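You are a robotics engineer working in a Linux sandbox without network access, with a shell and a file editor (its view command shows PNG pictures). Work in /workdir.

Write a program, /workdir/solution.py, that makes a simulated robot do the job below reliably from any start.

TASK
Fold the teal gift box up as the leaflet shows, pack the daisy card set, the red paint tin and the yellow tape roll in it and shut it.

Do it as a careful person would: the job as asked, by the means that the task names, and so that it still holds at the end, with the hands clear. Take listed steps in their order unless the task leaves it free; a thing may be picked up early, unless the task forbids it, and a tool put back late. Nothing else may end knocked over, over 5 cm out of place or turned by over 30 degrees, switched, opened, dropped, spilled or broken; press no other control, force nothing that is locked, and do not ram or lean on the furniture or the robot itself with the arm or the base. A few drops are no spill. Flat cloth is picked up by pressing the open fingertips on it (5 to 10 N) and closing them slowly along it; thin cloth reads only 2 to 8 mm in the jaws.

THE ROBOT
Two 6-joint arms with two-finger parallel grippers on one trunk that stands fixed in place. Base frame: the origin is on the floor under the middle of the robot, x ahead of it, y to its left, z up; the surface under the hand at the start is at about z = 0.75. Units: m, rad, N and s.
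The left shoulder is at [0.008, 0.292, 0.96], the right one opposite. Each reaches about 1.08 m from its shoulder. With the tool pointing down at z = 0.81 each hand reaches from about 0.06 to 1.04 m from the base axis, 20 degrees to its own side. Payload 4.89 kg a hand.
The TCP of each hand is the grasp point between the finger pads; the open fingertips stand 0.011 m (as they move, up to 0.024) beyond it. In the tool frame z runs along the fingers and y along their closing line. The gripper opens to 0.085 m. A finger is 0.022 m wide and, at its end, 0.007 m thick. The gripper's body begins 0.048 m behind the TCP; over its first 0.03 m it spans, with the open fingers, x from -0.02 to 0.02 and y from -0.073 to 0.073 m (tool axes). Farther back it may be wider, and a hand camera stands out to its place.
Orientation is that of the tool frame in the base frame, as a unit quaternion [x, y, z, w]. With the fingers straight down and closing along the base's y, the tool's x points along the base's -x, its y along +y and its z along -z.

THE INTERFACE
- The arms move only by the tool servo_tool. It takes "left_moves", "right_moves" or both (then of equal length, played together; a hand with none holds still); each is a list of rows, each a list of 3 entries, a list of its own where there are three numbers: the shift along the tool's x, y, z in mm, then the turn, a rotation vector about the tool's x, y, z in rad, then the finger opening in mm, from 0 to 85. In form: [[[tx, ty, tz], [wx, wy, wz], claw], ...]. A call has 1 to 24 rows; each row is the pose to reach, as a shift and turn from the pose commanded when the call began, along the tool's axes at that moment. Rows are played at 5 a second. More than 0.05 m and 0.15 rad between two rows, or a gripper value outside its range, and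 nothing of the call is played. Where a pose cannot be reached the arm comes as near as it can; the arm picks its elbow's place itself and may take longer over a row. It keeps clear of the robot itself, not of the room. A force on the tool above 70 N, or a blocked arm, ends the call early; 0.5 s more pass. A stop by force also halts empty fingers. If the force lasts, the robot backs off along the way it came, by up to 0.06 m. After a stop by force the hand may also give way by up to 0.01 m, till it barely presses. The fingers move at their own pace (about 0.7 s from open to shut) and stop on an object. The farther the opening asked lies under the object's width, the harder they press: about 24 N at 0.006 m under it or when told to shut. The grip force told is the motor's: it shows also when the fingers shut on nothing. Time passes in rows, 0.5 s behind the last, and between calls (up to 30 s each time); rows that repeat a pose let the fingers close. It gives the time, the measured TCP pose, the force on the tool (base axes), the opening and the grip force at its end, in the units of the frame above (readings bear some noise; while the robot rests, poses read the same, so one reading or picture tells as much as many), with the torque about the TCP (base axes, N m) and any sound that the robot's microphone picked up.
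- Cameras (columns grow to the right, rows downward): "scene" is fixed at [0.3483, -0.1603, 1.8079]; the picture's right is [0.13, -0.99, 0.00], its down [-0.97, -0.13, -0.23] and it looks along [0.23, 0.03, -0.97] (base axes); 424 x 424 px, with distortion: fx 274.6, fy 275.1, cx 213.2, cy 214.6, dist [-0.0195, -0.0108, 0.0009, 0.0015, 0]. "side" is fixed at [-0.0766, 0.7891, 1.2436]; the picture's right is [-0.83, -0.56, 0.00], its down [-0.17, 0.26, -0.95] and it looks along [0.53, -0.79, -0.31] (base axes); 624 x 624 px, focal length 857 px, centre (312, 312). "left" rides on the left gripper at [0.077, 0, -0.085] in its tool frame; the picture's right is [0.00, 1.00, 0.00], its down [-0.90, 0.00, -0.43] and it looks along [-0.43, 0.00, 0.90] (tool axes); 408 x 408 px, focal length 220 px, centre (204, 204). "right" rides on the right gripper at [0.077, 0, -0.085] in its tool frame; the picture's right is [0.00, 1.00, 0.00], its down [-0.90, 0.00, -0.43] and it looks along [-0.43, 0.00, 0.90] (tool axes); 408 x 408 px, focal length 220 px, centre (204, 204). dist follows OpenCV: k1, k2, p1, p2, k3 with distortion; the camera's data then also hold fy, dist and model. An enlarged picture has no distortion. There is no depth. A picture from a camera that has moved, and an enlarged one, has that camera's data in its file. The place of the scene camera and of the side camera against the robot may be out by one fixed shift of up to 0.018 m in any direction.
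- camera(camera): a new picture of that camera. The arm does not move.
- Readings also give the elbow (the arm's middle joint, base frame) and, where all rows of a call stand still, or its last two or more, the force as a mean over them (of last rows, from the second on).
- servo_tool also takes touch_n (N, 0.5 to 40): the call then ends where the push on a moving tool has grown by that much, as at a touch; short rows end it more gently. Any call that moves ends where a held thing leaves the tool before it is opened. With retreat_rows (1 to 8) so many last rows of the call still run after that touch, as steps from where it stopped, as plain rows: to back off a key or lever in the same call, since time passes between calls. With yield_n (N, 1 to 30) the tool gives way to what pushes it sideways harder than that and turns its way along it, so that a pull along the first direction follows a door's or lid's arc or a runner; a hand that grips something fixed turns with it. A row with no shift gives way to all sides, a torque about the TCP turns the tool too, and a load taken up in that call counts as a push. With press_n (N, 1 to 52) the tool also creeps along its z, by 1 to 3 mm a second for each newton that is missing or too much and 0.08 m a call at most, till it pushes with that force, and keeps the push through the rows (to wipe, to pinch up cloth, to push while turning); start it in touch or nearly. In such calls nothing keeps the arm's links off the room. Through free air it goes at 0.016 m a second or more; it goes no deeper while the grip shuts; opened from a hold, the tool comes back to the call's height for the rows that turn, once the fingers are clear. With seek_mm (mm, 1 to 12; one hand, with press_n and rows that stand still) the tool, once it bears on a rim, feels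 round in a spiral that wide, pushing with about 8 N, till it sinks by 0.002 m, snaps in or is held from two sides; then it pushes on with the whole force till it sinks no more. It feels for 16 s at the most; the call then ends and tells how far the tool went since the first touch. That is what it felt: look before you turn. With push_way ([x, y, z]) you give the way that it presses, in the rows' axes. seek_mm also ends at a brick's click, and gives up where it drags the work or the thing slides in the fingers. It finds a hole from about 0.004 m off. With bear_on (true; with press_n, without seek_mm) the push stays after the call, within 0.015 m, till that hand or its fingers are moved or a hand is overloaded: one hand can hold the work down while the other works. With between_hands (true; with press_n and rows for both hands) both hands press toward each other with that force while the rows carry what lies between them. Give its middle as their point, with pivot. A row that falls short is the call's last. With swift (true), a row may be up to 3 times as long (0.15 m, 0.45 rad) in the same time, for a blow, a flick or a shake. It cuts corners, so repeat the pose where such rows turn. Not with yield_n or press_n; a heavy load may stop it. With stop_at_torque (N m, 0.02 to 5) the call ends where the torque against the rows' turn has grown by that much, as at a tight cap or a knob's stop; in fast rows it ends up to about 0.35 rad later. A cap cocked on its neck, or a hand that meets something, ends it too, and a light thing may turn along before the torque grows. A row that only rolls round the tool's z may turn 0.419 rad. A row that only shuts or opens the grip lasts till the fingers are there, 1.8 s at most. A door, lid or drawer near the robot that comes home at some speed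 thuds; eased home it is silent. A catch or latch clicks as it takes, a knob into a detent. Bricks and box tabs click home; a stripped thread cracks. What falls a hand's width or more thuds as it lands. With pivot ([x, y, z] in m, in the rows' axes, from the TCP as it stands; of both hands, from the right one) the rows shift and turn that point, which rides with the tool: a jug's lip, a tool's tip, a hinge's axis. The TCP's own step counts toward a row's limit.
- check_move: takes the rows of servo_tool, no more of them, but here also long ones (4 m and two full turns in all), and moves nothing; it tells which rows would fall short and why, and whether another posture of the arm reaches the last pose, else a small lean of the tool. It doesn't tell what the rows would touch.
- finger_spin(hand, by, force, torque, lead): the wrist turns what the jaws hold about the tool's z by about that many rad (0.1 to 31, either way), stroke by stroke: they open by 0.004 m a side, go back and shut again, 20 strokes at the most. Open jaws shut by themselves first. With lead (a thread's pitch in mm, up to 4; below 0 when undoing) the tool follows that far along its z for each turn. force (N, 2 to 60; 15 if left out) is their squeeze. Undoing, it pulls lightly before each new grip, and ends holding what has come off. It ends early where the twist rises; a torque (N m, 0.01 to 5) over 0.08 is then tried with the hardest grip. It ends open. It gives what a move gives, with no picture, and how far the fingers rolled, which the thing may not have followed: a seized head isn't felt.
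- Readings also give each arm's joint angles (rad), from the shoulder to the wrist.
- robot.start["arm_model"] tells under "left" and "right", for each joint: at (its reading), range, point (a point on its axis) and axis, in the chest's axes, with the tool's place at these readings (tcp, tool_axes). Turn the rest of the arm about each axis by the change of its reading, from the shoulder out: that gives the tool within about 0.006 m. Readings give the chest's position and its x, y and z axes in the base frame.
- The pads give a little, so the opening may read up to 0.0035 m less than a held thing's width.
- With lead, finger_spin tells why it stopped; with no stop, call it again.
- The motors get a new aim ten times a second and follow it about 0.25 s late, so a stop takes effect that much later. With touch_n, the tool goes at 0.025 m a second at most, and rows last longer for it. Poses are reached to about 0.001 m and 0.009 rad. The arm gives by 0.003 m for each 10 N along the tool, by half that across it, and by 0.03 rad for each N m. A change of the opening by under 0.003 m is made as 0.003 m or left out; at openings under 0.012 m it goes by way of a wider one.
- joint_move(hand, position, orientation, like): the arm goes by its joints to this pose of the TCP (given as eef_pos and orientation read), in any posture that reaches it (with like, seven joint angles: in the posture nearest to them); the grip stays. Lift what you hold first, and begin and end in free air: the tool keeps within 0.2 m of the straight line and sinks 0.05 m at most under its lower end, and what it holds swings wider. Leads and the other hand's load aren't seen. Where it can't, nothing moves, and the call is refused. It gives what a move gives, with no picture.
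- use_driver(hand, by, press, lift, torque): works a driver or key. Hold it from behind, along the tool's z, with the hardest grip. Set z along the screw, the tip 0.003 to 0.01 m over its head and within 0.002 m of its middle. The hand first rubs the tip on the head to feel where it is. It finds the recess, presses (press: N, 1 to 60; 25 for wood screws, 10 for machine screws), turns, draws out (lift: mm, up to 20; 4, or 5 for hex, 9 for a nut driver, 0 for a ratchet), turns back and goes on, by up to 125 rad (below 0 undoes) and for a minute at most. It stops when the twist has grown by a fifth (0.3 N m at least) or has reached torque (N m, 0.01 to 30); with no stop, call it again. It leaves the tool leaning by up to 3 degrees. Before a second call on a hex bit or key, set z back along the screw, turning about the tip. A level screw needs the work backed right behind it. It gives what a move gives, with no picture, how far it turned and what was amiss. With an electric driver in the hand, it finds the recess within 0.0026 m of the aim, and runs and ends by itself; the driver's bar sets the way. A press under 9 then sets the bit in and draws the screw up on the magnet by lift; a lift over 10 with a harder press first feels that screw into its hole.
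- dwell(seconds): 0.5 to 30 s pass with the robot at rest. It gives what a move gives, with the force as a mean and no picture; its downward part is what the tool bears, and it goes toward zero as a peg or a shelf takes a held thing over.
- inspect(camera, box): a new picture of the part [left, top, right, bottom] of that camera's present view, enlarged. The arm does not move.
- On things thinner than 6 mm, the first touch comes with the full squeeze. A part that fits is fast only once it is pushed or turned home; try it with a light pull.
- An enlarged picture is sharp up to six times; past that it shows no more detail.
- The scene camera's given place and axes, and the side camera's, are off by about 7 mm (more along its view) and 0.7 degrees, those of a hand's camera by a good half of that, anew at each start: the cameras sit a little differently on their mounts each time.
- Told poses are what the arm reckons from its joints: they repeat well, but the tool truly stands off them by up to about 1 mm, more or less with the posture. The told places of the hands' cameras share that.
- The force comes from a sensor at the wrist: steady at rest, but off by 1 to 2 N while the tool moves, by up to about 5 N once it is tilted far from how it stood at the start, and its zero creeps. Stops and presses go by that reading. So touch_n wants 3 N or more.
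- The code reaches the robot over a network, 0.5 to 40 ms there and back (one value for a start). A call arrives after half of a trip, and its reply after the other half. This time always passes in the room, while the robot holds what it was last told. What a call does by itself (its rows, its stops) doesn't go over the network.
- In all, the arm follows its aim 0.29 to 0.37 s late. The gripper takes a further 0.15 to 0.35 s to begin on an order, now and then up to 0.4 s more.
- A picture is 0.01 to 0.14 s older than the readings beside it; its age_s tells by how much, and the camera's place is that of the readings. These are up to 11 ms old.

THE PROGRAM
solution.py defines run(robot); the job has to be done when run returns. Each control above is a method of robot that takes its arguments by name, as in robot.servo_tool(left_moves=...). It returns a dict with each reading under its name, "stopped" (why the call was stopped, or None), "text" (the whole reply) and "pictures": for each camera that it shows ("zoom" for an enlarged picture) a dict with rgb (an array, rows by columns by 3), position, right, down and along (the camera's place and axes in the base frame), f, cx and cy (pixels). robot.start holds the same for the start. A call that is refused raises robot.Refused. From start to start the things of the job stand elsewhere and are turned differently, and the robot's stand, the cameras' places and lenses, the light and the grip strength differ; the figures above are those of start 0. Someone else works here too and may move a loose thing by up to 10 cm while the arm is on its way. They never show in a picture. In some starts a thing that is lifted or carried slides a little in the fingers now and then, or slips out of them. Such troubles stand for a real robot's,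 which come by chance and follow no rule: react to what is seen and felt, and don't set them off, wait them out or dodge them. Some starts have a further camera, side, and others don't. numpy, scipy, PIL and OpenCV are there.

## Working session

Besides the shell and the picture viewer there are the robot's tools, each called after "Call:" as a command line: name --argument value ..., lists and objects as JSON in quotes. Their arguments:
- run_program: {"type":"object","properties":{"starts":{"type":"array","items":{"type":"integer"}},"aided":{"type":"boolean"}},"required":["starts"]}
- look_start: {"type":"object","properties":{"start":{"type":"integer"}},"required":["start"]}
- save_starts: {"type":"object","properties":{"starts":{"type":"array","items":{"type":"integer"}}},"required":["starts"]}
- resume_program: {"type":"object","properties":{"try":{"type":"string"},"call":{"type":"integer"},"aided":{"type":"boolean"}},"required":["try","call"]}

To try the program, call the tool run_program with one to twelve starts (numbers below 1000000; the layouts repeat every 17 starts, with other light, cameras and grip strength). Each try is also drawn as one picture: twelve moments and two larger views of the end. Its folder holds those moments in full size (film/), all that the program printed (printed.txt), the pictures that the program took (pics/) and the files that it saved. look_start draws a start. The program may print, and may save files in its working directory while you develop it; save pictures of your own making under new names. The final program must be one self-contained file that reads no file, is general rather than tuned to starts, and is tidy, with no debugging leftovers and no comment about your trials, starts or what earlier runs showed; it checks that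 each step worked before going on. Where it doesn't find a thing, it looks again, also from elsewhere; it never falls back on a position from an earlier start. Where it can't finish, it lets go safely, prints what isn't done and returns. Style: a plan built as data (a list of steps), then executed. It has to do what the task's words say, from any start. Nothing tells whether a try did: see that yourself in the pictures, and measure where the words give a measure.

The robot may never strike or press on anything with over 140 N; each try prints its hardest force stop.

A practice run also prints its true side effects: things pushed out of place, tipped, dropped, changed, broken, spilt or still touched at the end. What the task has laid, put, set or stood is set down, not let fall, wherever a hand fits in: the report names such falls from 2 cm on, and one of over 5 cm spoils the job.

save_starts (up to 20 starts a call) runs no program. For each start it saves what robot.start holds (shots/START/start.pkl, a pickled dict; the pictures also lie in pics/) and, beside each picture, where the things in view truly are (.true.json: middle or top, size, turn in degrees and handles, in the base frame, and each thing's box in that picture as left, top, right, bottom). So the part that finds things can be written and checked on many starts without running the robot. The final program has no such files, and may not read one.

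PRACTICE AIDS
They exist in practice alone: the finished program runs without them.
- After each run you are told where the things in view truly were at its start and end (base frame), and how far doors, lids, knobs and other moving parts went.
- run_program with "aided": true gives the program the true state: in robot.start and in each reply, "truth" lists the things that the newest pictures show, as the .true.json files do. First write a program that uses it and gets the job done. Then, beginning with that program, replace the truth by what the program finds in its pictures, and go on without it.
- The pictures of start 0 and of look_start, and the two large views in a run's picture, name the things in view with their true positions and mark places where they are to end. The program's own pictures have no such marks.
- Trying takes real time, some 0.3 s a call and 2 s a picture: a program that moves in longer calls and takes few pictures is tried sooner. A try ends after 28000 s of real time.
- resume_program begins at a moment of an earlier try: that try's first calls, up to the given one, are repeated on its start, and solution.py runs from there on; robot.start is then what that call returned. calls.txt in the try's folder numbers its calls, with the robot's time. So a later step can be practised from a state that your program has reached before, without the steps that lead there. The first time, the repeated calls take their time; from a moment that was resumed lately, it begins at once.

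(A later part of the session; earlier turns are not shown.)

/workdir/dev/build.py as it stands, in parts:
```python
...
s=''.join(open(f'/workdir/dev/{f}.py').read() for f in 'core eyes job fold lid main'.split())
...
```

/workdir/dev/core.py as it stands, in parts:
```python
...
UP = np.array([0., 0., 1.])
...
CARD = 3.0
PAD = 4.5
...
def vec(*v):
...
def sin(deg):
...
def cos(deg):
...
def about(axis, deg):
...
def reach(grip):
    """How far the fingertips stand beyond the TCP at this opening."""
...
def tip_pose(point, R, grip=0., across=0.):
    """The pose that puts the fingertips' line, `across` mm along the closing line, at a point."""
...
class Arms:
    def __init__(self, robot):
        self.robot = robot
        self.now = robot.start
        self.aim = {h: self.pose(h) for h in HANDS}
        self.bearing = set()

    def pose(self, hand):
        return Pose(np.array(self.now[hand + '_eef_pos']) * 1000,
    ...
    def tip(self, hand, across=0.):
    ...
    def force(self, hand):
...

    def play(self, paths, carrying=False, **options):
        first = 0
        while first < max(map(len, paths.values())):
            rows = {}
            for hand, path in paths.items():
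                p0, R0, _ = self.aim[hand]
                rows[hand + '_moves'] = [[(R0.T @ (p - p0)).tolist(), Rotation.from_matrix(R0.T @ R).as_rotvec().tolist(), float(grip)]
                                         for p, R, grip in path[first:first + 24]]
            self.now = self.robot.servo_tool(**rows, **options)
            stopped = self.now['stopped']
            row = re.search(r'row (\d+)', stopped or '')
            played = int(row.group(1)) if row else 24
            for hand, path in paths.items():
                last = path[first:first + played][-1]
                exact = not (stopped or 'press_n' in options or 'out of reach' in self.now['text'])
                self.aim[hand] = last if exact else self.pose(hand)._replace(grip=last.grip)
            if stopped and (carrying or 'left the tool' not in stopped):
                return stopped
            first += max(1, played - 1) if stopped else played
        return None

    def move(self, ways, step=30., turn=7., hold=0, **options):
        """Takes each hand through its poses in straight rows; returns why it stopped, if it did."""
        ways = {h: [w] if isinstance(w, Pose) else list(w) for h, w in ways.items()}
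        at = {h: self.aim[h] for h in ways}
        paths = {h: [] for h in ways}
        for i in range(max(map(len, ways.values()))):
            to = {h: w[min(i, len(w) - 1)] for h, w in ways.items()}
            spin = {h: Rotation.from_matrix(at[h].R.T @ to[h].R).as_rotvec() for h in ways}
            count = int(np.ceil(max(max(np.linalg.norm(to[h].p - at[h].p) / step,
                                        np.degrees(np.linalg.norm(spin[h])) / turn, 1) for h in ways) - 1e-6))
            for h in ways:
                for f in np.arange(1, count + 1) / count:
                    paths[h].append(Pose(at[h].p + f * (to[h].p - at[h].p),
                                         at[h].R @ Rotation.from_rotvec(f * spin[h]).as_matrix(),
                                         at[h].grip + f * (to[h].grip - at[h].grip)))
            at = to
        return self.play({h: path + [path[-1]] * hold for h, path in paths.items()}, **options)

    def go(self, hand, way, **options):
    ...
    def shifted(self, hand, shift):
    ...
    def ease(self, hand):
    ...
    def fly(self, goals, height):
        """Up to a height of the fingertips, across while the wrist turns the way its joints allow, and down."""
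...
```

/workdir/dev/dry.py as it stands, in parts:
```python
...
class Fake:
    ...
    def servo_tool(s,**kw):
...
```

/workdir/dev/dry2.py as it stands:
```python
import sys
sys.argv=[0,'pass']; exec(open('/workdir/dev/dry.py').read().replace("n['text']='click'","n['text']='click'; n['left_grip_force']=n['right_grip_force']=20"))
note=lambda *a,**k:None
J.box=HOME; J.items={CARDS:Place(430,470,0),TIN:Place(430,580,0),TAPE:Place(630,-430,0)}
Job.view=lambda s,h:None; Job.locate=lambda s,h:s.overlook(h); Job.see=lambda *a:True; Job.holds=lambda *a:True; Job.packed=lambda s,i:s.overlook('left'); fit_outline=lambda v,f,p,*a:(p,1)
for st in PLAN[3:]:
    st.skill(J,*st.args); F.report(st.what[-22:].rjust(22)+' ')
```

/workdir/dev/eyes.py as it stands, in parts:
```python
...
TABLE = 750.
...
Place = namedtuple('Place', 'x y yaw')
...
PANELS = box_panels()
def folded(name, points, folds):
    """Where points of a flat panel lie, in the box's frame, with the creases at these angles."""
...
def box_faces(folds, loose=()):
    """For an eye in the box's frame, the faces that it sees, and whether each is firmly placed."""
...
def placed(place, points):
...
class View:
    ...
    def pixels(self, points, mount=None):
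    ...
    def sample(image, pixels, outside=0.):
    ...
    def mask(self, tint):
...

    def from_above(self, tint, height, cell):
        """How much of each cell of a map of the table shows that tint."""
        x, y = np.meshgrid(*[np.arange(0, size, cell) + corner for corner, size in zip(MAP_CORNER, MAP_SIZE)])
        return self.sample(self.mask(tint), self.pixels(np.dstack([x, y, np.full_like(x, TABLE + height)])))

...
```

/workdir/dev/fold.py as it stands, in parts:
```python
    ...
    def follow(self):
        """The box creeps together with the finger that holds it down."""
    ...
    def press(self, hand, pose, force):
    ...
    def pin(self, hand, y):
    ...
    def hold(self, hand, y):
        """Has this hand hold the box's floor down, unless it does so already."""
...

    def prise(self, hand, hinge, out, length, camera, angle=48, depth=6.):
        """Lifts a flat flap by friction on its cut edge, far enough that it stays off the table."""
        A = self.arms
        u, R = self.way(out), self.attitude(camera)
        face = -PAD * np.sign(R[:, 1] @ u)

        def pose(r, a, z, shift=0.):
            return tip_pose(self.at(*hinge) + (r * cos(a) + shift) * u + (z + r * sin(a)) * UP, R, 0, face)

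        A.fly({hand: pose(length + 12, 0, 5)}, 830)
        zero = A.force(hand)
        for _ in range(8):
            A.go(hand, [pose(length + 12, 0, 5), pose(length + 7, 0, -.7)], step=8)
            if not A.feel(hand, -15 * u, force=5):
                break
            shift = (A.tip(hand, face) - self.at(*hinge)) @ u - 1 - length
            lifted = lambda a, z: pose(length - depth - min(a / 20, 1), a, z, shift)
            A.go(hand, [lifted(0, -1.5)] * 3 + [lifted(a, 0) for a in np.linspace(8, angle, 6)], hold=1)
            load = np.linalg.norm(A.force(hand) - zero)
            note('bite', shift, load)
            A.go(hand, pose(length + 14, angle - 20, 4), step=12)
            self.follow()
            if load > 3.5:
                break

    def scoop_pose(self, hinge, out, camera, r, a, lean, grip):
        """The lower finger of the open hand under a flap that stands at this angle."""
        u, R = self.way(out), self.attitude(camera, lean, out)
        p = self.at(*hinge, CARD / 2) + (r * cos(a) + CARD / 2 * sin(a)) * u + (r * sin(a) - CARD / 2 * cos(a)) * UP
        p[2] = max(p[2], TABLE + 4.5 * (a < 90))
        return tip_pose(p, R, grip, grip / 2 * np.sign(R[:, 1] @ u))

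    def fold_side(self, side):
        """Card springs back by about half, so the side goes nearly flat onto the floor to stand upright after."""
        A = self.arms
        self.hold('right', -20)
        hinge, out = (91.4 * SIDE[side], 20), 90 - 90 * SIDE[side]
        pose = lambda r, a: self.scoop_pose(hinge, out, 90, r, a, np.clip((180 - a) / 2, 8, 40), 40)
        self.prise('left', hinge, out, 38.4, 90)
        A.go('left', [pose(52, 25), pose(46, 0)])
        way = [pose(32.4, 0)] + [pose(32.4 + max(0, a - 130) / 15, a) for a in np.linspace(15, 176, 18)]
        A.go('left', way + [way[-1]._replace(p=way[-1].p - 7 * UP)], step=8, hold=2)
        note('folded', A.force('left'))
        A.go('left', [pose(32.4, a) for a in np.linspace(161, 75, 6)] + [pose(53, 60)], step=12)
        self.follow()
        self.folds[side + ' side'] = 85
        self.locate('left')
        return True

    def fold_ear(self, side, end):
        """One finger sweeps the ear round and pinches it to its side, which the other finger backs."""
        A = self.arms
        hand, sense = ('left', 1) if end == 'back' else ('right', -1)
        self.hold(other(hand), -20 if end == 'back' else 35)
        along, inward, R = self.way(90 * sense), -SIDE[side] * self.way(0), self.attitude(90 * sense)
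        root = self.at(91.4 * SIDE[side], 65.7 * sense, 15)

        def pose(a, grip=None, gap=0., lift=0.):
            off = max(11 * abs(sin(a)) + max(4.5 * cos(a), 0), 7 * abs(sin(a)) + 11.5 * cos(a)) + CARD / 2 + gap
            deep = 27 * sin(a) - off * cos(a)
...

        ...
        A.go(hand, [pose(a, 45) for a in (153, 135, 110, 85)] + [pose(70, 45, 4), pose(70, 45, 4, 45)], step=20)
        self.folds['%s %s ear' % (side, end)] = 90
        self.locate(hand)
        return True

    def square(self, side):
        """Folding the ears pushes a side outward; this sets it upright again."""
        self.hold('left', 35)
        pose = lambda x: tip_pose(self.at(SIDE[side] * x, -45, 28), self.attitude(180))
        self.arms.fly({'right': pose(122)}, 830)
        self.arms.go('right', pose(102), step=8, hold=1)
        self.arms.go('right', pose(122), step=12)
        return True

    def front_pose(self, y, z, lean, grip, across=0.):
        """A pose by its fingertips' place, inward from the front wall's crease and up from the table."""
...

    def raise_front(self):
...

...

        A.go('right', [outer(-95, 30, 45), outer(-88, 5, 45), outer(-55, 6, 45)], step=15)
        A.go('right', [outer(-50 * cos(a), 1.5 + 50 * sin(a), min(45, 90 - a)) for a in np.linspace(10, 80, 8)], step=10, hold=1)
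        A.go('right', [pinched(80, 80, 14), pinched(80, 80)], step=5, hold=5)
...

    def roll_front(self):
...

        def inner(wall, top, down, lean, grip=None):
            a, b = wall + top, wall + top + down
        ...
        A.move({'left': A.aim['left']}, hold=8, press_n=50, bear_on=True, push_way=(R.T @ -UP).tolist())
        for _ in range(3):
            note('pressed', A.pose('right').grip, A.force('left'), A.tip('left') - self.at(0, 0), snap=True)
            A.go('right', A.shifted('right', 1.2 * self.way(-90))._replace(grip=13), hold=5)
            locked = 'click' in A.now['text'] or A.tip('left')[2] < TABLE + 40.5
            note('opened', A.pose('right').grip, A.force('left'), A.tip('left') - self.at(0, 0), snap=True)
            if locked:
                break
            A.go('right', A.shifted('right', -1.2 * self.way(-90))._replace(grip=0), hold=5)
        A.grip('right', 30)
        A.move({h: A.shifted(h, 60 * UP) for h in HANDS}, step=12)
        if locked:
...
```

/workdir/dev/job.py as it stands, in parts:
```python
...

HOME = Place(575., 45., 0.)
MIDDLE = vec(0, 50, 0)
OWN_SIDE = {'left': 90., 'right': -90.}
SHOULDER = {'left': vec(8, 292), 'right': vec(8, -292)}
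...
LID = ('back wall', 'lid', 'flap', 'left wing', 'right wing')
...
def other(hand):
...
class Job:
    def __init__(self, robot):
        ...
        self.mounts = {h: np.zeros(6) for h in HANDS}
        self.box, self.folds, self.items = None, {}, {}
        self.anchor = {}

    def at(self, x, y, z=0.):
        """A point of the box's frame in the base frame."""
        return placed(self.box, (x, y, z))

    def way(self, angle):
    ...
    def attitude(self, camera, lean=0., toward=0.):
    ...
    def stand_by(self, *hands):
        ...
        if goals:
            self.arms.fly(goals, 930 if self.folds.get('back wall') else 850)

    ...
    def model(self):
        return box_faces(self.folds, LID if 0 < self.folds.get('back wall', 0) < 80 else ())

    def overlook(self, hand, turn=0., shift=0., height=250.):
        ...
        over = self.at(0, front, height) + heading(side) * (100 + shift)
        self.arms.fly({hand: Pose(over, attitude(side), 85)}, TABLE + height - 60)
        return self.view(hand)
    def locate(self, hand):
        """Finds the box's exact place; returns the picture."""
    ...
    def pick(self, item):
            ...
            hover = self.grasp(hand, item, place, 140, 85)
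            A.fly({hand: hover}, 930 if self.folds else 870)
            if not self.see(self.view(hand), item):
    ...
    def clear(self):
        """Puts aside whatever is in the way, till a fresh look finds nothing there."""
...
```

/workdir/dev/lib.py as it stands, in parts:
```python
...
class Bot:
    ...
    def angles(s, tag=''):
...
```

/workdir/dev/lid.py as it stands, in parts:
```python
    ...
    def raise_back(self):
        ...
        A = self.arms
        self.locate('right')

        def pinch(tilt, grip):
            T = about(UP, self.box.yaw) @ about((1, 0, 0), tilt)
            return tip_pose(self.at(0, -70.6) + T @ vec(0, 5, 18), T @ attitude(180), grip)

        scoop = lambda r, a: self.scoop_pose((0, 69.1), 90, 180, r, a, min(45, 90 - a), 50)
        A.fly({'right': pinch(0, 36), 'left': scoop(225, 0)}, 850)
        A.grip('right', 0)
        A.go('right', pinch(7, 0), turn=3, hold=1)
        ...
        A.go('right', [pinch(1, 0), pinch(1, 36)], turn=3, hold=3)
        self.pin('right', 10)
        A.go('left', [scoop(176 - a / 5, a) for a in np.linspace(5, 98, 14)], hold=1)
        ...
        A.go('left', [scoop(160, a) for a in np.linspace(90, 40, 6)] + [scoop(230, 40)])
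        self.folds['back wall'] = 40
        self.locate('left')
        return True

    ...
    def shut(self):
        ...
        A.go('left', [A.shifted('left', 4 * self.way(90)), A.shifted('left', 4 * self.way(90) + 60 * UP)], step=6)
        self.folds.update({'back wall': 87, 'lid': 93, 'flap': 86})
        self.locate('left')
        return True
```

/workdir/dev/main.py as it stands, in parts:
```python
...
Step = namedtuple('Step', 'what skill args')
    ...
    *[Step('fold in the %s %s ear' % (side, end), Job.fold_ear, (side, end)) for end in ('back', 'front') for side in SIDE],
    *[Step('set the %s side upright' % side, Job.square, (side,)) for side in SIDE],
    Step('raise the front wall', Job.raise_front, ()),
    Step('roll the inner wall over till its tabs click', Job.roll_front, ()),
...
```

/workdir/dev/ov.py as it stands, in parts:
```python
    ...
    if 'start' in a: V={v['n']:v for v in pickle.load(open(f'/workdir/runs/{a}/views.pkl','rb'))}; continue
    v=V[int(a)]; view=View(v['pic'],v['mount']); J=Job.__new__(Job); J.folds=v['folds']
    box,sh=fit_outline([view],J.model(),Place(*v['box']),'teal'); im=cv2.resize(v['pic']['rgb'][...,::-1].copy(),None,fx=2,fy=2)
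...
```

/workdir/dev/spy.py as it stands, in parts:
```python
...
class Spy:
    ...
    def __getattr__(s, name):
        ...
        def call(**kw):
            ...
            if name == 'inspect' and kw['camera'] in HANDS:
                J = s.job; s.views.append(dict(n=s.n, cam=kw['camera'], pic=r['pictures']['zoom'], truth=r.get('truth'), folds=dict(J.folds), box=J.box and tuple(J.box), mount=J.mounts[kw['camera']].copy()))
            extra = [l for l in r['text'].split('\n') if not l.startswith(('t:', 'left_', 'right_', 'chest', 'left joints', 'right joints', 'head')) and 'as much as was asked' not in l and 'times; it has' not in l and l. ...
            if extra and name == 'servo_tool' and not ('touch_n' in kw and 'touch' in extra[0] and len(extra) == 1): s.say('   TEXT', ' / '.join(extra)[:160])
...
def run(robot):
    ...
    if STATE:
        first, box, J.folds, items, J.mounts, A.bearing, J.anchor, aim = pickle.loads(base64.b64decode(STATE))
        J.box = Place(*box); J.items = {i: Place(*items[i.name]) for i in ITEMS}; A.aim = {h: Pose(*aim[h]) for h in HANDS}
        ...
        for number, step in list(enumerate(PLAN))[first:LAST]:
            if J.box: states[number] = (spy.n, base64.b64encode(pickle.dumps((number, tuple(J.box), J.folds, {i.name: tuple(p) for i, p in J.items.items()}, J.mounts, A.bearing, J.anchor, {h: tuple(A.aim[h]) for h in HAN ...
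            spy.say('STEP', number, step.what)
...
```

```bash
cd /workdir; python3 - <<'E'
def edit(f,*pairs):
    p='dev/%s.py'%f; s=open(p).read()
    for a,b in pairs:
        if isinstance(a,tuple):
            i=s.index(a[0]); j=s.index(a[1],i) if a[1] else len(s); s=s[:i]+b+s[j:]
        else:
            assert a in s,(f,a); s=s.replace(a,b)
    open(p,'w').write(s)
open('dev/ed.py','w').write('''def edit(f,*pairs):
    p='/workdir/dev/%s.py'%f; s=open(p).read()
    for a,b in pairs:
        if isinstance(a,tuple):
            i=s.index(a[0]); j=s.index(a[1],i) if a[1] else len(s); s=s[:i]+b+s[j:]
        else:
            assert a in s,(f,a); s=s.replace(a,b)
    open(p,'w').write(s)
''')
edit('core',(("    def play(","    def move("),'''    def play(self, paths, **options):
        """Plays rows of poses. It goes on after a row that fell short, or a flap that slid off the fingers."""
        rows = {}
        for hand, path in paths.items():
            p0, R0, _ = self.aim[hand]
            rows[hand + '_moves'] = [[(R0.T @ (p - p0)).tolist(), Rotation.from_matrix(R0.T @ R).as_rotvec().tolist(), float(grip)]
                                     for p, R, grip in path[:24]]
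        self.now = self.robot.servo_tool(**rows, **options)
        stopped = self.now['stopped']
        short = re.search(r'out of reach.*?row (\\d+)', self.now['text'])
        row = re.search(r'row (\\d+)', stopped) if stopped else short
        played = int(row.group(1)) if row else 24
        for hand, path in paths.items():
            last = path[:played][-1]
            self.aim[hand] = self.pose(hand)._replace(grip=last.grip) if stopped or short or 'press_n' in options else last
        if stopped and 'left the tool' not in stopped:
            return stopped
        rest = {hand: path[max(1, played - 1) if stopped else played:] for hand, path in paths.items()}
        if any(rest.values()):
            return self.move(rest, step=41, turn=8.5, **options)
        return 'out of reach' if short else None

'''))
edit('eyes',("    def from_above(",'''    def shows(self, tint, points):
        """The share of these points that is seen in that tint."""
        return self.sample(self.mask(tint), self.pixels(points)[None]).mean()

    def fold_angle(self, place, folds, name, edge, angles):
        """At which of the angles a panel's brown cut edge shows against the teal; None if at none."""
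        lines = self.pixels(np.array([placed(place, folded(name, edge, {**folds, name: a})) for a in angles]))
        brown = np.median(self.sample(self.colour[..., 0] / self.colour[..., 1], lines), axis=1)
        return angles[brown.argmax()] if brown.max() > np.median(brown) + .2 else None

    def from_above('''))
edit('job',("self.box, self.folds, self.items = None, {}, {}\n        self.anchor = {}","self.box, self.folds, self.unsure = None, {}, set()\n        self.items, self.anchor = {}, {}"),
 ("HOME = Place(575.","HOME = Place(572."),
 ("return box_faces(self.folds, LID if 0 < self.folds.get('back wall', 0) < 80 else ())",'''return box_faces(self.folds, self.unsure)

    def expect(self, angles):
        """Notes where panels should stand by now, without yet trusting their outlines."""
        self.folds.update(angles)
        self.unsure.update(angles)

    def headroom(self):
        return TABLE + (180 if self.folds.get('back wall') else 95)'''),
 ("self.arms.fly(goals, 930 if self.folds.get('back wall') else 850)","self.arms.fly(goals, self.headroom())"),
 ("TABLE + height - 60)","self.headroom())"),
 ("930 if self.folds else 870)","self.headroom())"),
 ("LID = (","FRONT = ('front wall', 'wall top', 'inner wall')\nLID = ("))
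edit('fold',(("    def prise(","    def scoop_pose("),'''    def prise(self, hand, hinge, out, length):
        """Lifts a flat flap by friction on its cut edge, far enough that it stays off the table."""
        A = self.arms
        u, R = self.way(out), self.attitude(90)
        face = -PAD * np.sign(R[:, 1] @ u)

        def pose(r, a, z):
            return tip_pose(self.at(*hinge) + r * cos(a) * u + (z + r * sin(a)) * UP, R, 0, face)

        A.fly({hand: pose(length + 12, 0, 5)}, 830)
        zero = A.force(hand)
        for _ in range(8):
            A.go(hand, [pose(length + 12, 0, 5), pose(length + 5, 0, -.7), pose(length - 6, 0, -1.5)], step=6, hold=2)
            push = (A.force(hand) - zero) @ u
            if push < 5:
                break
            r = length - 6 - np.clip((17 - push) / 2.5, -2, 3)
            A.go(hand, [pose(r, 0, -1.5)] * 2 + [pose(r - min(a / 20, 1), a, 0) for a in np.linspace(8, 48, 6)], hold=1)
            load = np.linalg.norm(A.force(hand) - zero)
            note('bite', push, r, load)
            A.go(hand, pose(length + 14, 28, 4), step=12)
            self.follow()
            if load > 3.5:
                break

'''),
 ("self.prise('left', hinge, out, 38.4, 90)","self.prise('left', hinge, out, 38.4)"),
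 ('''        self.follow()
        self.folds[side + ' side'] = 85
        self.locate('left')
        return True
''','''        self.expect({side + ' side': 84, side + ' front ear': -38, side + ' back ear': -38})
        if self.locate('left').shows('teal', self.at(116 * SIDE[side], np.arange(-10, 41, 10.))) > .3:
            return False
        self.unsure.remove(side + ' side')
        return True
'''),
 ('''        self.folds['%s %s ear' % (side, end)] = 90
        self.locate(hand)
        return True
''','''        name = '%s %s ear' % (side, end)
        self.expect({name: 85})
        outline = np.c_[PANELS[name].outline, [CARD / 2] * 5]
        edge = np.r_[np.linspace(*outline[1:3], 8)[3:], np.linspace(*outline[2:4], 6)[1:]]
        angle = self.locate(hand).fold_angle(self.box, self.folds, name, edge, range(46, 135, 3))
        note('angle', angle)
        return angle is not None and angle > 72
'''),
 (("    def square(","    def front_pose("),''),
 ('''        self.hold('left', 35)
        self.prise('right', (0, -69.1), -90, 80.9, 180, angle=42, depth=4.5)
        outer = lambda y, z, lean: self.front_pose(y, z, lean, 50, -25)
''','''        self.locate('right')
        outer = lambda y, z, lean: self.front_pose(y, z, lean, 50, -25)
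'''),
 ('''        A.go('right', [outer(-95, 30, 45), outer(-88, 5, 45), outer(-55, 6, 45)], step=15)
''','''        self.slip_under('right', outer(-100, 5, 45), outer(-66, 5, 45), vec(-93.5, 0, 18), vec(93, 0, 0), 90, 9)
        self.pin('left', 35)
        note('under', snap=True)
        A.go('right', outer(-55, 6, 45), step=15)
'''),
 ("    def front_pose(",'''    def slip_under(self, hand, before, under, wall, pivot, camera, tilt):
        """The other hand tips the box up by a wall, so that a finger of this one gets under a panel that lies flat."""
        A = self.arms
        axis = np.cross(wall - pivot, UP) / np.linalg.norm((wall - pivot)[:2])

        def pinch(a, grip):
            T = about(UP, self.box.yaw) @ about(axis, a)
            return tip_pose(self.at(*pivot) + T @ (wall - pivot), T @ attitude(camera), grip)

        A.fly({other(hand): pinch(0, 36), hand: before}, 850)
        A.grip(other(hand), 0)
        A.go(other(hand), pinch(tilt, 0), step=8, turn=3, hold=1)
        A.go(hand, under, step=15)
        A.go(other(hand), [pinch(1, 0), pinch(1, 0), pinch(1, 36)], step=8, turn=3, hold=3)

    def front_pose('''),
 ('''        self.follow()
        return caught
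''','''        self.expect(dict(zip(FRONT, (25, 8, 47))))
        self.locate('right')
        return caught
'''),
 (("        def inner(wall, top, down, lean","        for _ in range(3):\n            note('pressed'"),'''        def inner(wall, top, down, r, lean):
            a, b = wall + top, wall + top + down
            y = -38 * cos(wall) - 6.9 * cos(a) - r * cos(b) - 1.5 * sin(b)
            z = 1.5 + 38 * sin(wall) + 6.9 * sin(a) + r * sin(b) - 1.5 * cos(b)
            grip = (y + 1.5) / cos(lean) if wall == 90 else 35
            return self.front_pose(y, z, lean, grip, grip / 2)

        A.fly({'right': self.front_pose(-82, 35, 46, 35, 17.5)}, 830)
        A.go('right', [inner(*shape) for shape in ROLL[:6]], step=8, hold=1)
        note('level', A.force('right'), snap=True)
        for shapes in (ROLL[6:8], ROLL[8:10], ROLL[10:]):
            A.go('right', [inner(*shape) for shape in shapes], step=2.5, hold=2)
            note('roll', A.pose('right').grip, A.force('right'), snap=True)
        A.grip('right', 0)
        note('rolled', A.pose('right').grip, A.force('right'), snap=True)
        self.follow()
        locked = 2 * CARD < A.pose('right').grip < 5 * CARD and self.click()
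        A.grip('right', 36)
        A.go('right', A.shifted('right', 70 * UP), step=12)
        A.ease('left')
        if locked:
            self.folds.update({name: 90 for name in PANELS if name not in LID})
            self.unsure.clear()
        return locked

    def click(self):
        """While the right hand pinches the two walls, the left presses on their top; easing the pinch lets the tabs drop."""
        A = self.arms
        self.press('left', tip_pose(self.at(68, -65, 47), self.attitude(90, 25, 25)), 50)
'''),
 (("            if locked:\n                break",None),'''            if locked:
                return True
            A.go('right', A.shifted('right', -1.2 * self.way(-90))._replace(grip=0), hold=5)
        return False
'''),
 ("locked = 'click' in A.now['text'] or A.tip('left')[2] < TABLE + 40.5","locked = 'click' in A.now['text']"))
edit('job',("SIDE = {","""# The angles of the three front creases, the finger's distance down the inner wall and the hand's lean, while it is rolled.
ROLL = ((25, 8, 47, 18, 46), (45, 10, 53, 22, 46), (60, 12, 57, 24, 46), (72, 14, 62, 25, 46), (81, 16, 66, 25.5, 45),
        (90, 20, 70, 26, 37), (90, 28, 78, 26, 30), (90, 35, 86, 26, 23), (90, 43, 93, 26.5, 17), (90, 50, 100, 27, 11),
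        (90, 55, 110, 28, 5), (90, 58, 122, 29, 0))
SIDE = {"""),
 ("return placed(self.box, (x, y, z))","return placed(self.box, np.stack(np.broadcast_arrays(x, y, z), -1))"))
edit('lid',(("\n        def pinch(tilt, grip):","        self.pin('right', 10)"),'''        scoop = lambda r, a: self.scoop_pose((0, 69.1), 90, 180, r, a, min(45, 90 - a), 50)
        self.slip_under('left', scoop(225, 0), scoop(178, 0), vec(0, -65.6, 18), vec(0, -70.6, 0), 180, 7)
'''),
 ('''        self.folds['back wall'] = 40
        self.locate('left')
        return True''','''        self.expect({'back wall': 40, **{name: 0 for name in LID[1:]}})
        self.locate('left')
        return True'''))
edit('fold',("wall, pivot, camera, tilt):","wall, pivot, axis, camera, tilt):"),
 ("        axis = np.cross(wall - pivot, UP) / np.linalg.norm((wall - pivot)[:2])\n",""),
 ("vec(93, 0, 0), 90, 9)","vec(93, 0, 0), (0, 1, 0), 90, 9)"))
edit('lid',("vec(0, -70.6, 0), 180, 7)","vec(0, -70.6, 0), (1, 0, 0), 180, 7)"),
 ("        self.folds.update({'back wall': 87, 'lid': 93, 'flap': 86})\n","        self.folds.update({'back wall': 87, 'lid': 93, 'flap': 86})\n        self.unsure.clear()\n"))
edit('main',("    *[Step('set the %s side upright' % side, Job.square, (side,)) for side in SIDE],\n",""))
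edit('spy',("J.anchor, {h","J.anchor, J.unsure, {h"),("J.anchor, aim =","J.anchor, J.unsure, aim ="),("and 'times; it has' not in l","and 'times; it has' not in l and 'stops so far' not in l"))
edit('ov',("J.folds=v['folds']","J.folds=v['folds']; J.unsure=v.get('unsure',())"))
edit('spy',("folds=dict(J.folds),","folds=dict(J.folds), unsure=set(J.unsure),"))
E
sed -n '/def roll_front/,$p' dev/fold.py | head -70; python3 dev/build.py tries=1 && sed -i 's/Job.locate=lambda s,h:s.overlook(h)/Job.locate=lambda s,h:(s.overlook(h),V)[1]; V=type("V",(),dict(shows=lambda *a:0,fold_angle=lambda *a:85))()/' dev/dry2.py && python3 dev/dry2.py 2>&1 | cut -c1-170 | tail -32
```

```text
    def roll_front(self):
        """Rolls the inner wall over the ears, pinches it to the front wall and presses till its tabs click."""
        A = self.arms
        self.hold('left', 35)

        def inner(wall, top, down, r, lean):
            a, b = wall + top, wall + top + down
            y = -38 * cos(wall) - 6.9 * cos(a) - r * cos(b) - 1.5 * sin(b)
            z = 1.5 + 38 * sin(wall) + 6.9 * sin(a) + r * sin(b) - 1.5 * cos(b)
            grip = (y + 1.5) / cos(lean) if wall == 90 else 35
            return self.front_pose(y, z, lean, grip, grip / 2)

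        A.fly({'right': self.front_pose(-82, 35, 46, 35, 17.5)}, 830)
        A.go('right', [inner(*shape) for shape in ROLL[:6]], step=8, hold=1)
        note('level', A.force('right'), snap=True)
        for shapes in (ROLL[6:8], ROLL[8:10], ROLL[10:]):
            A.go('right', [inner(*shape) for shape in shapes], step=2.5, hold=2)
            note('roll', A.pose('right').grip, A.force('right'), snap=True)
        A.grip('right', 0)
        note('rolled', A.pose('right').grip, A.force('right'), snap=True)
        self.follow()
        locked = 2 * CARD < A.pose('right').grip < 5 * CARD and self.click()
        A.grip('right', 36)
        A.go('right', A.shifted('right', 70 * UP), step=12)
        A.ease('left')
        if locked:
            self.folds.update({name: 90 for name in PANELS if name not in LID})
            self.unsure.clear()
        return locked

    def click(self):
        """While the right hand pinches the two walls, the left presses on their top; easing the pinch lets the tabs drop."""
        A = self.arms
        self.press('left', tip_pose(self.at(68, -65, 47), self.attitude(90, 25, 25)), 50)
        for _ in range(3):
            note('pressed', A.pose('right').grip, A.force('left'), A.tip('left') - self.at(0, 0), snap=True)
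            A.go('right', A.shifted('right', 1.2 * self.way(-90))._replace(grip=13), hold=5)
            locked = 'click' in A.now['text']
            note('opened', A.pose('right').grip, A.force('left'), A.tip('left') - self.at(0, 0), snap=True)
            if locked:
                return True
            A.go('right', A.shifted('right', -1.2 * self.way(-90))._replace(grip=0), hold=5)
        return False
Traceback (most recent call last):
  File "/workdir/dev/dry2.py", line 2, in <module>
    sys.argv=[0,'pass']; exec(open('/workdir/dev/dry.py').read().replace("n['text']='click'","n['text']='click'; n['left_grip_force']=n['right_grip_force']=20"))
                         ~~~~^^^^^^^^^^^^^^^^^^^^^^^^^^^^^^^^^^^^^^^^^^^^^^^^^^^^^^^^^^^^^^^^^^^^^^^^^^^^^^^^^^^^^^^^^^^^^^^^^^^^^^^^^^^^^^^^^^^^^^^^^^^^^^^^^^^^
  File "<string>", line 44, in <module>
  File "<string>", line 403, in <module>
NameError: name 'OWN_' is not defined
```

```bash
cd /workdir; python3 - <<'E'
import sys; sys.path.insert(0,'dev')
from ed import edit
s=open('dev/job.py').read()
i=s.index('OWN_# The angles'); j=s.index('SIDE = {',i); s=s[:i]+'OWN_'+s[j:]; open('dev/job.py','w').write(s)
edit('core',("        self.bearing = set()\n","        self.bearing = set()\n        self.clicks = 0\n"),
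 ("        stopped = self.now['stopped']\n","        stopped = self.now['stopped']\n        self.clicks += self.now['text'].count('click')\n"))
edit('fold',("            locked = 'click' in A.now['text']\n",""),("            if locked:\n                return True","            if A.clicks:\n                return True"),
 ("        A.fly({'right': self.front_pose(-82","        A.clicks = 0\n        A.fly({'right': self.front_pose(-82"),
 ("locked = 2 * CARD < A.pose('right').grip < 5 * CARD and self.click()","locked = A.clicks > 0 or 2 * CARD < A.pose('right').grip < 5 * CARD and self.click()"))
E
python3 dev/build.py tries=1 && python3 dev/dry2.py 2>&1 | cut -c1-170 | tail -32
```

```text
Traceback (most recent call last):
  File "/workdir/dev/dry2.py", line 7, in <module>
    st.skill(J,*st.args); F.report(st.what[-22:].rjust(22)+' ')
    ~~~~~~~~^^^^^^^^^^^^
  File "<string>", line 515, in calibrate
NameError: name 'SPY' is not defined. Did you mean: 'Spy'?
```

```bash
cd /workdir; sed -i 's/^note=lambda.*/note=lambda *a,**k:None; SPY=type("S",(),dict(error=lambda s:0))()/' dev/dry2.py; python3 dev/dry2.py 2>&1 | cut -c1-170 | tail -32
```

```text
ne up the hand cameras left   t=30 q2>-0.10 q4 1.43..2.06 q5 1.73..2.20 q6 1.57..1.57 q7 -1.35..2.05 err 0.000 wrist x<0.57 y>0.00 z>1.01 gap 0.42
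ne up the hand cameras right  t=30 q2>-0.24 q4 1.06..2.08 q5 1.71..2.12 q6 1.57..1.57 q7 -1.13..2.22 err 0.000 wrist x<0.57 y>-0.53 z>1.01 gap 0.29
 fold up the left side left   t=64 q2>-0.10 q4 1.72..2.36 q5 1.92..3.56 q6 1.57..1.99 q7 -1.35..1.94 err 0.000 wrist x<0.57 y>0.06 z>0.89 gap 0.10
 fold up the left side right  t=64 q2>-0.24 q4 1.49..2.08 q5 1.85..2.74 q6 1.08..1.57 q7 -1.20..-0.29 err 0.000 wrist x<0.57 y>-0.49 z>0.89 gap 0.46
fold up the right side left   t=80 q2>0.20 q4 0.44..1.72 q5 0.97..2.22 q6 1.39..1.57 q7 -1.37..-1.23 err 0.000 wrist x<0.82 y>0.06 z>0.89 gap 0.10
d in the left back ear left   t=93 q2>0.17 q4 1.72..2.23 q5 1.92..2.58 q6 1.57..1.57 q7 -1.35..-1.15 err 0.000 wrist x<0.57 y>0.09 z>0.93 gap 0.14
 in the right back ear left   t=105 q2>0.20 q4 1.38..1.72 q5 1.92..2.31 q6 1.57..1.57 q7 -1.35..-1.26 err 0.000 wrist x<0.72 y>0.09 z>0.93 gap 0.14
 in the left front ear left   t=132 q2>0.20 q4 1.72..2.02 q5 1.92..2.70 q6 1.05..1.57 q7 -1.41..-1.35 err 0.000 wrist x<0.57 y>0.16 z>0.89 gap 0.15
 in the left front ear right  t=132 q2>0.32 q4 1.49..2.06 q5 1.87..2.72 q6 1.08..1.57 q7 -1.20..-0.99 err 0.000 wrist x<0.57 y>-0.26 z>0.90 gap 0.15
in the right front ear right  t=144 q2>0.37 q4 1.21..1.49 q5 1.87..2.23 q6 1.57..1.57 q7 -1.23..-1.13 err 0.000 wrist x<0.72 y>-0.21 z>0.93 gap 0.15
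  raise the front wall left   t=179 q2>0.33 q4 1.84..2.02 q5 2.17..2.70 q6 1.05..1.57 q7 -1.41..-1.08 err 0.000 wrist x<0.57 y>0.04 z>0.89 gap 0.13
  raise the front wall right  t=179 q2>0.31 q4 1.49..2.09 q5 1.87..2.76 q6 0.79..1.57 q7 -1.17..0.41 err 0.000 wrist x<0.57 y>-0.42 z>0.89 gap 0.16
er till its tabs click left   t=200 q2>0.51 q4 2.01..2.02 q5 2.60..2.67 q6 1.05..1.05 q7 -1.41..-1.41 err 0.000 wrist x<0.57 y>0.16 z>0.90 gap 0.16
er till its tabs click right  t=200 q2>0.29 q4 1.54..2.10 q5 1.88..2.78 q6 0.77..1.57 q7 -1.17..0.45 err 0.000 wrist x<0.57 y>-0.43 z>0.89 gap 0.15
   raise the back wall left   t=238 q2>-0.10 q4 1.60..2.12 q5 1.87..2.53 q6 0.81..1.70 q7 -1.41..0.44 err 0.000 wrist x<0.57 y>0.05 z>0.89 gap 0.13
   raise the back wall right  t=238 q2>0.34 q4 1.54..1.82 q5 1.88..2.74 q6 1.09..1.57 q7 -1.17..0.45 err 0.000 wrist x<0.57 y>-0.23 z>0.89 gap 0.33
    bend the left wing left   t=254 q2>-0.37 q4 1.69..2.72 q5 1.91..3.03 q6 1.06..1.57 q7 -1.31..2.19 err 0.000 wrist x<0.57 y>0.14 z>0.98 gap 0.23
 fold in the left wing left   t=271 q2>-0.27 q4 2.19..2.61 q5 2.22..2.88 q6 0.90..1.45 q7 -1.28..1.43 err 0.000 wrist x<0.45 y>0.16 z>0.97 gap 0.25
   bend the right wing left   t=286 q2>-0.25 q4 1.12..2.58 q5 1.40..2.62 q6 0.93..1.44 q7 -1.90..-0.20 err 0.000 wrist x<0.78 y>0.16 z>0.98 gap 0.23
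fold in the right wing left   t=303 q2>0.53 q4 1.31..1.65 q5 1.65..1.92 q6 0.94..1.37 q7 -0.98..0.89 err 0.000 wrist x<0.74 y>0.16 z>0.97 gap 0.25
      fold in the flap left   t=318 q2>0.15 q4 1.37..2.06 q5 1.59..2.23 q6 1.01..2.24 q7 -0.26..0.58 err 0.000 wrist x<0.74 y>0.10 z>0.97 gap 0.18
Traceback (most recent call last):
  File "/workdir/dev/dry2.py", line 7, in <module>
    st.skill(J,*st.args); F.report(st.what[-22:].rjust(22)+' ')
    ~~~~~~~~^^^^^^^^^^^^
  File "<string>", line 621, in pack
  File "<string>", line 564, in pick
Trouble: the daisy card set could not be picked up
```

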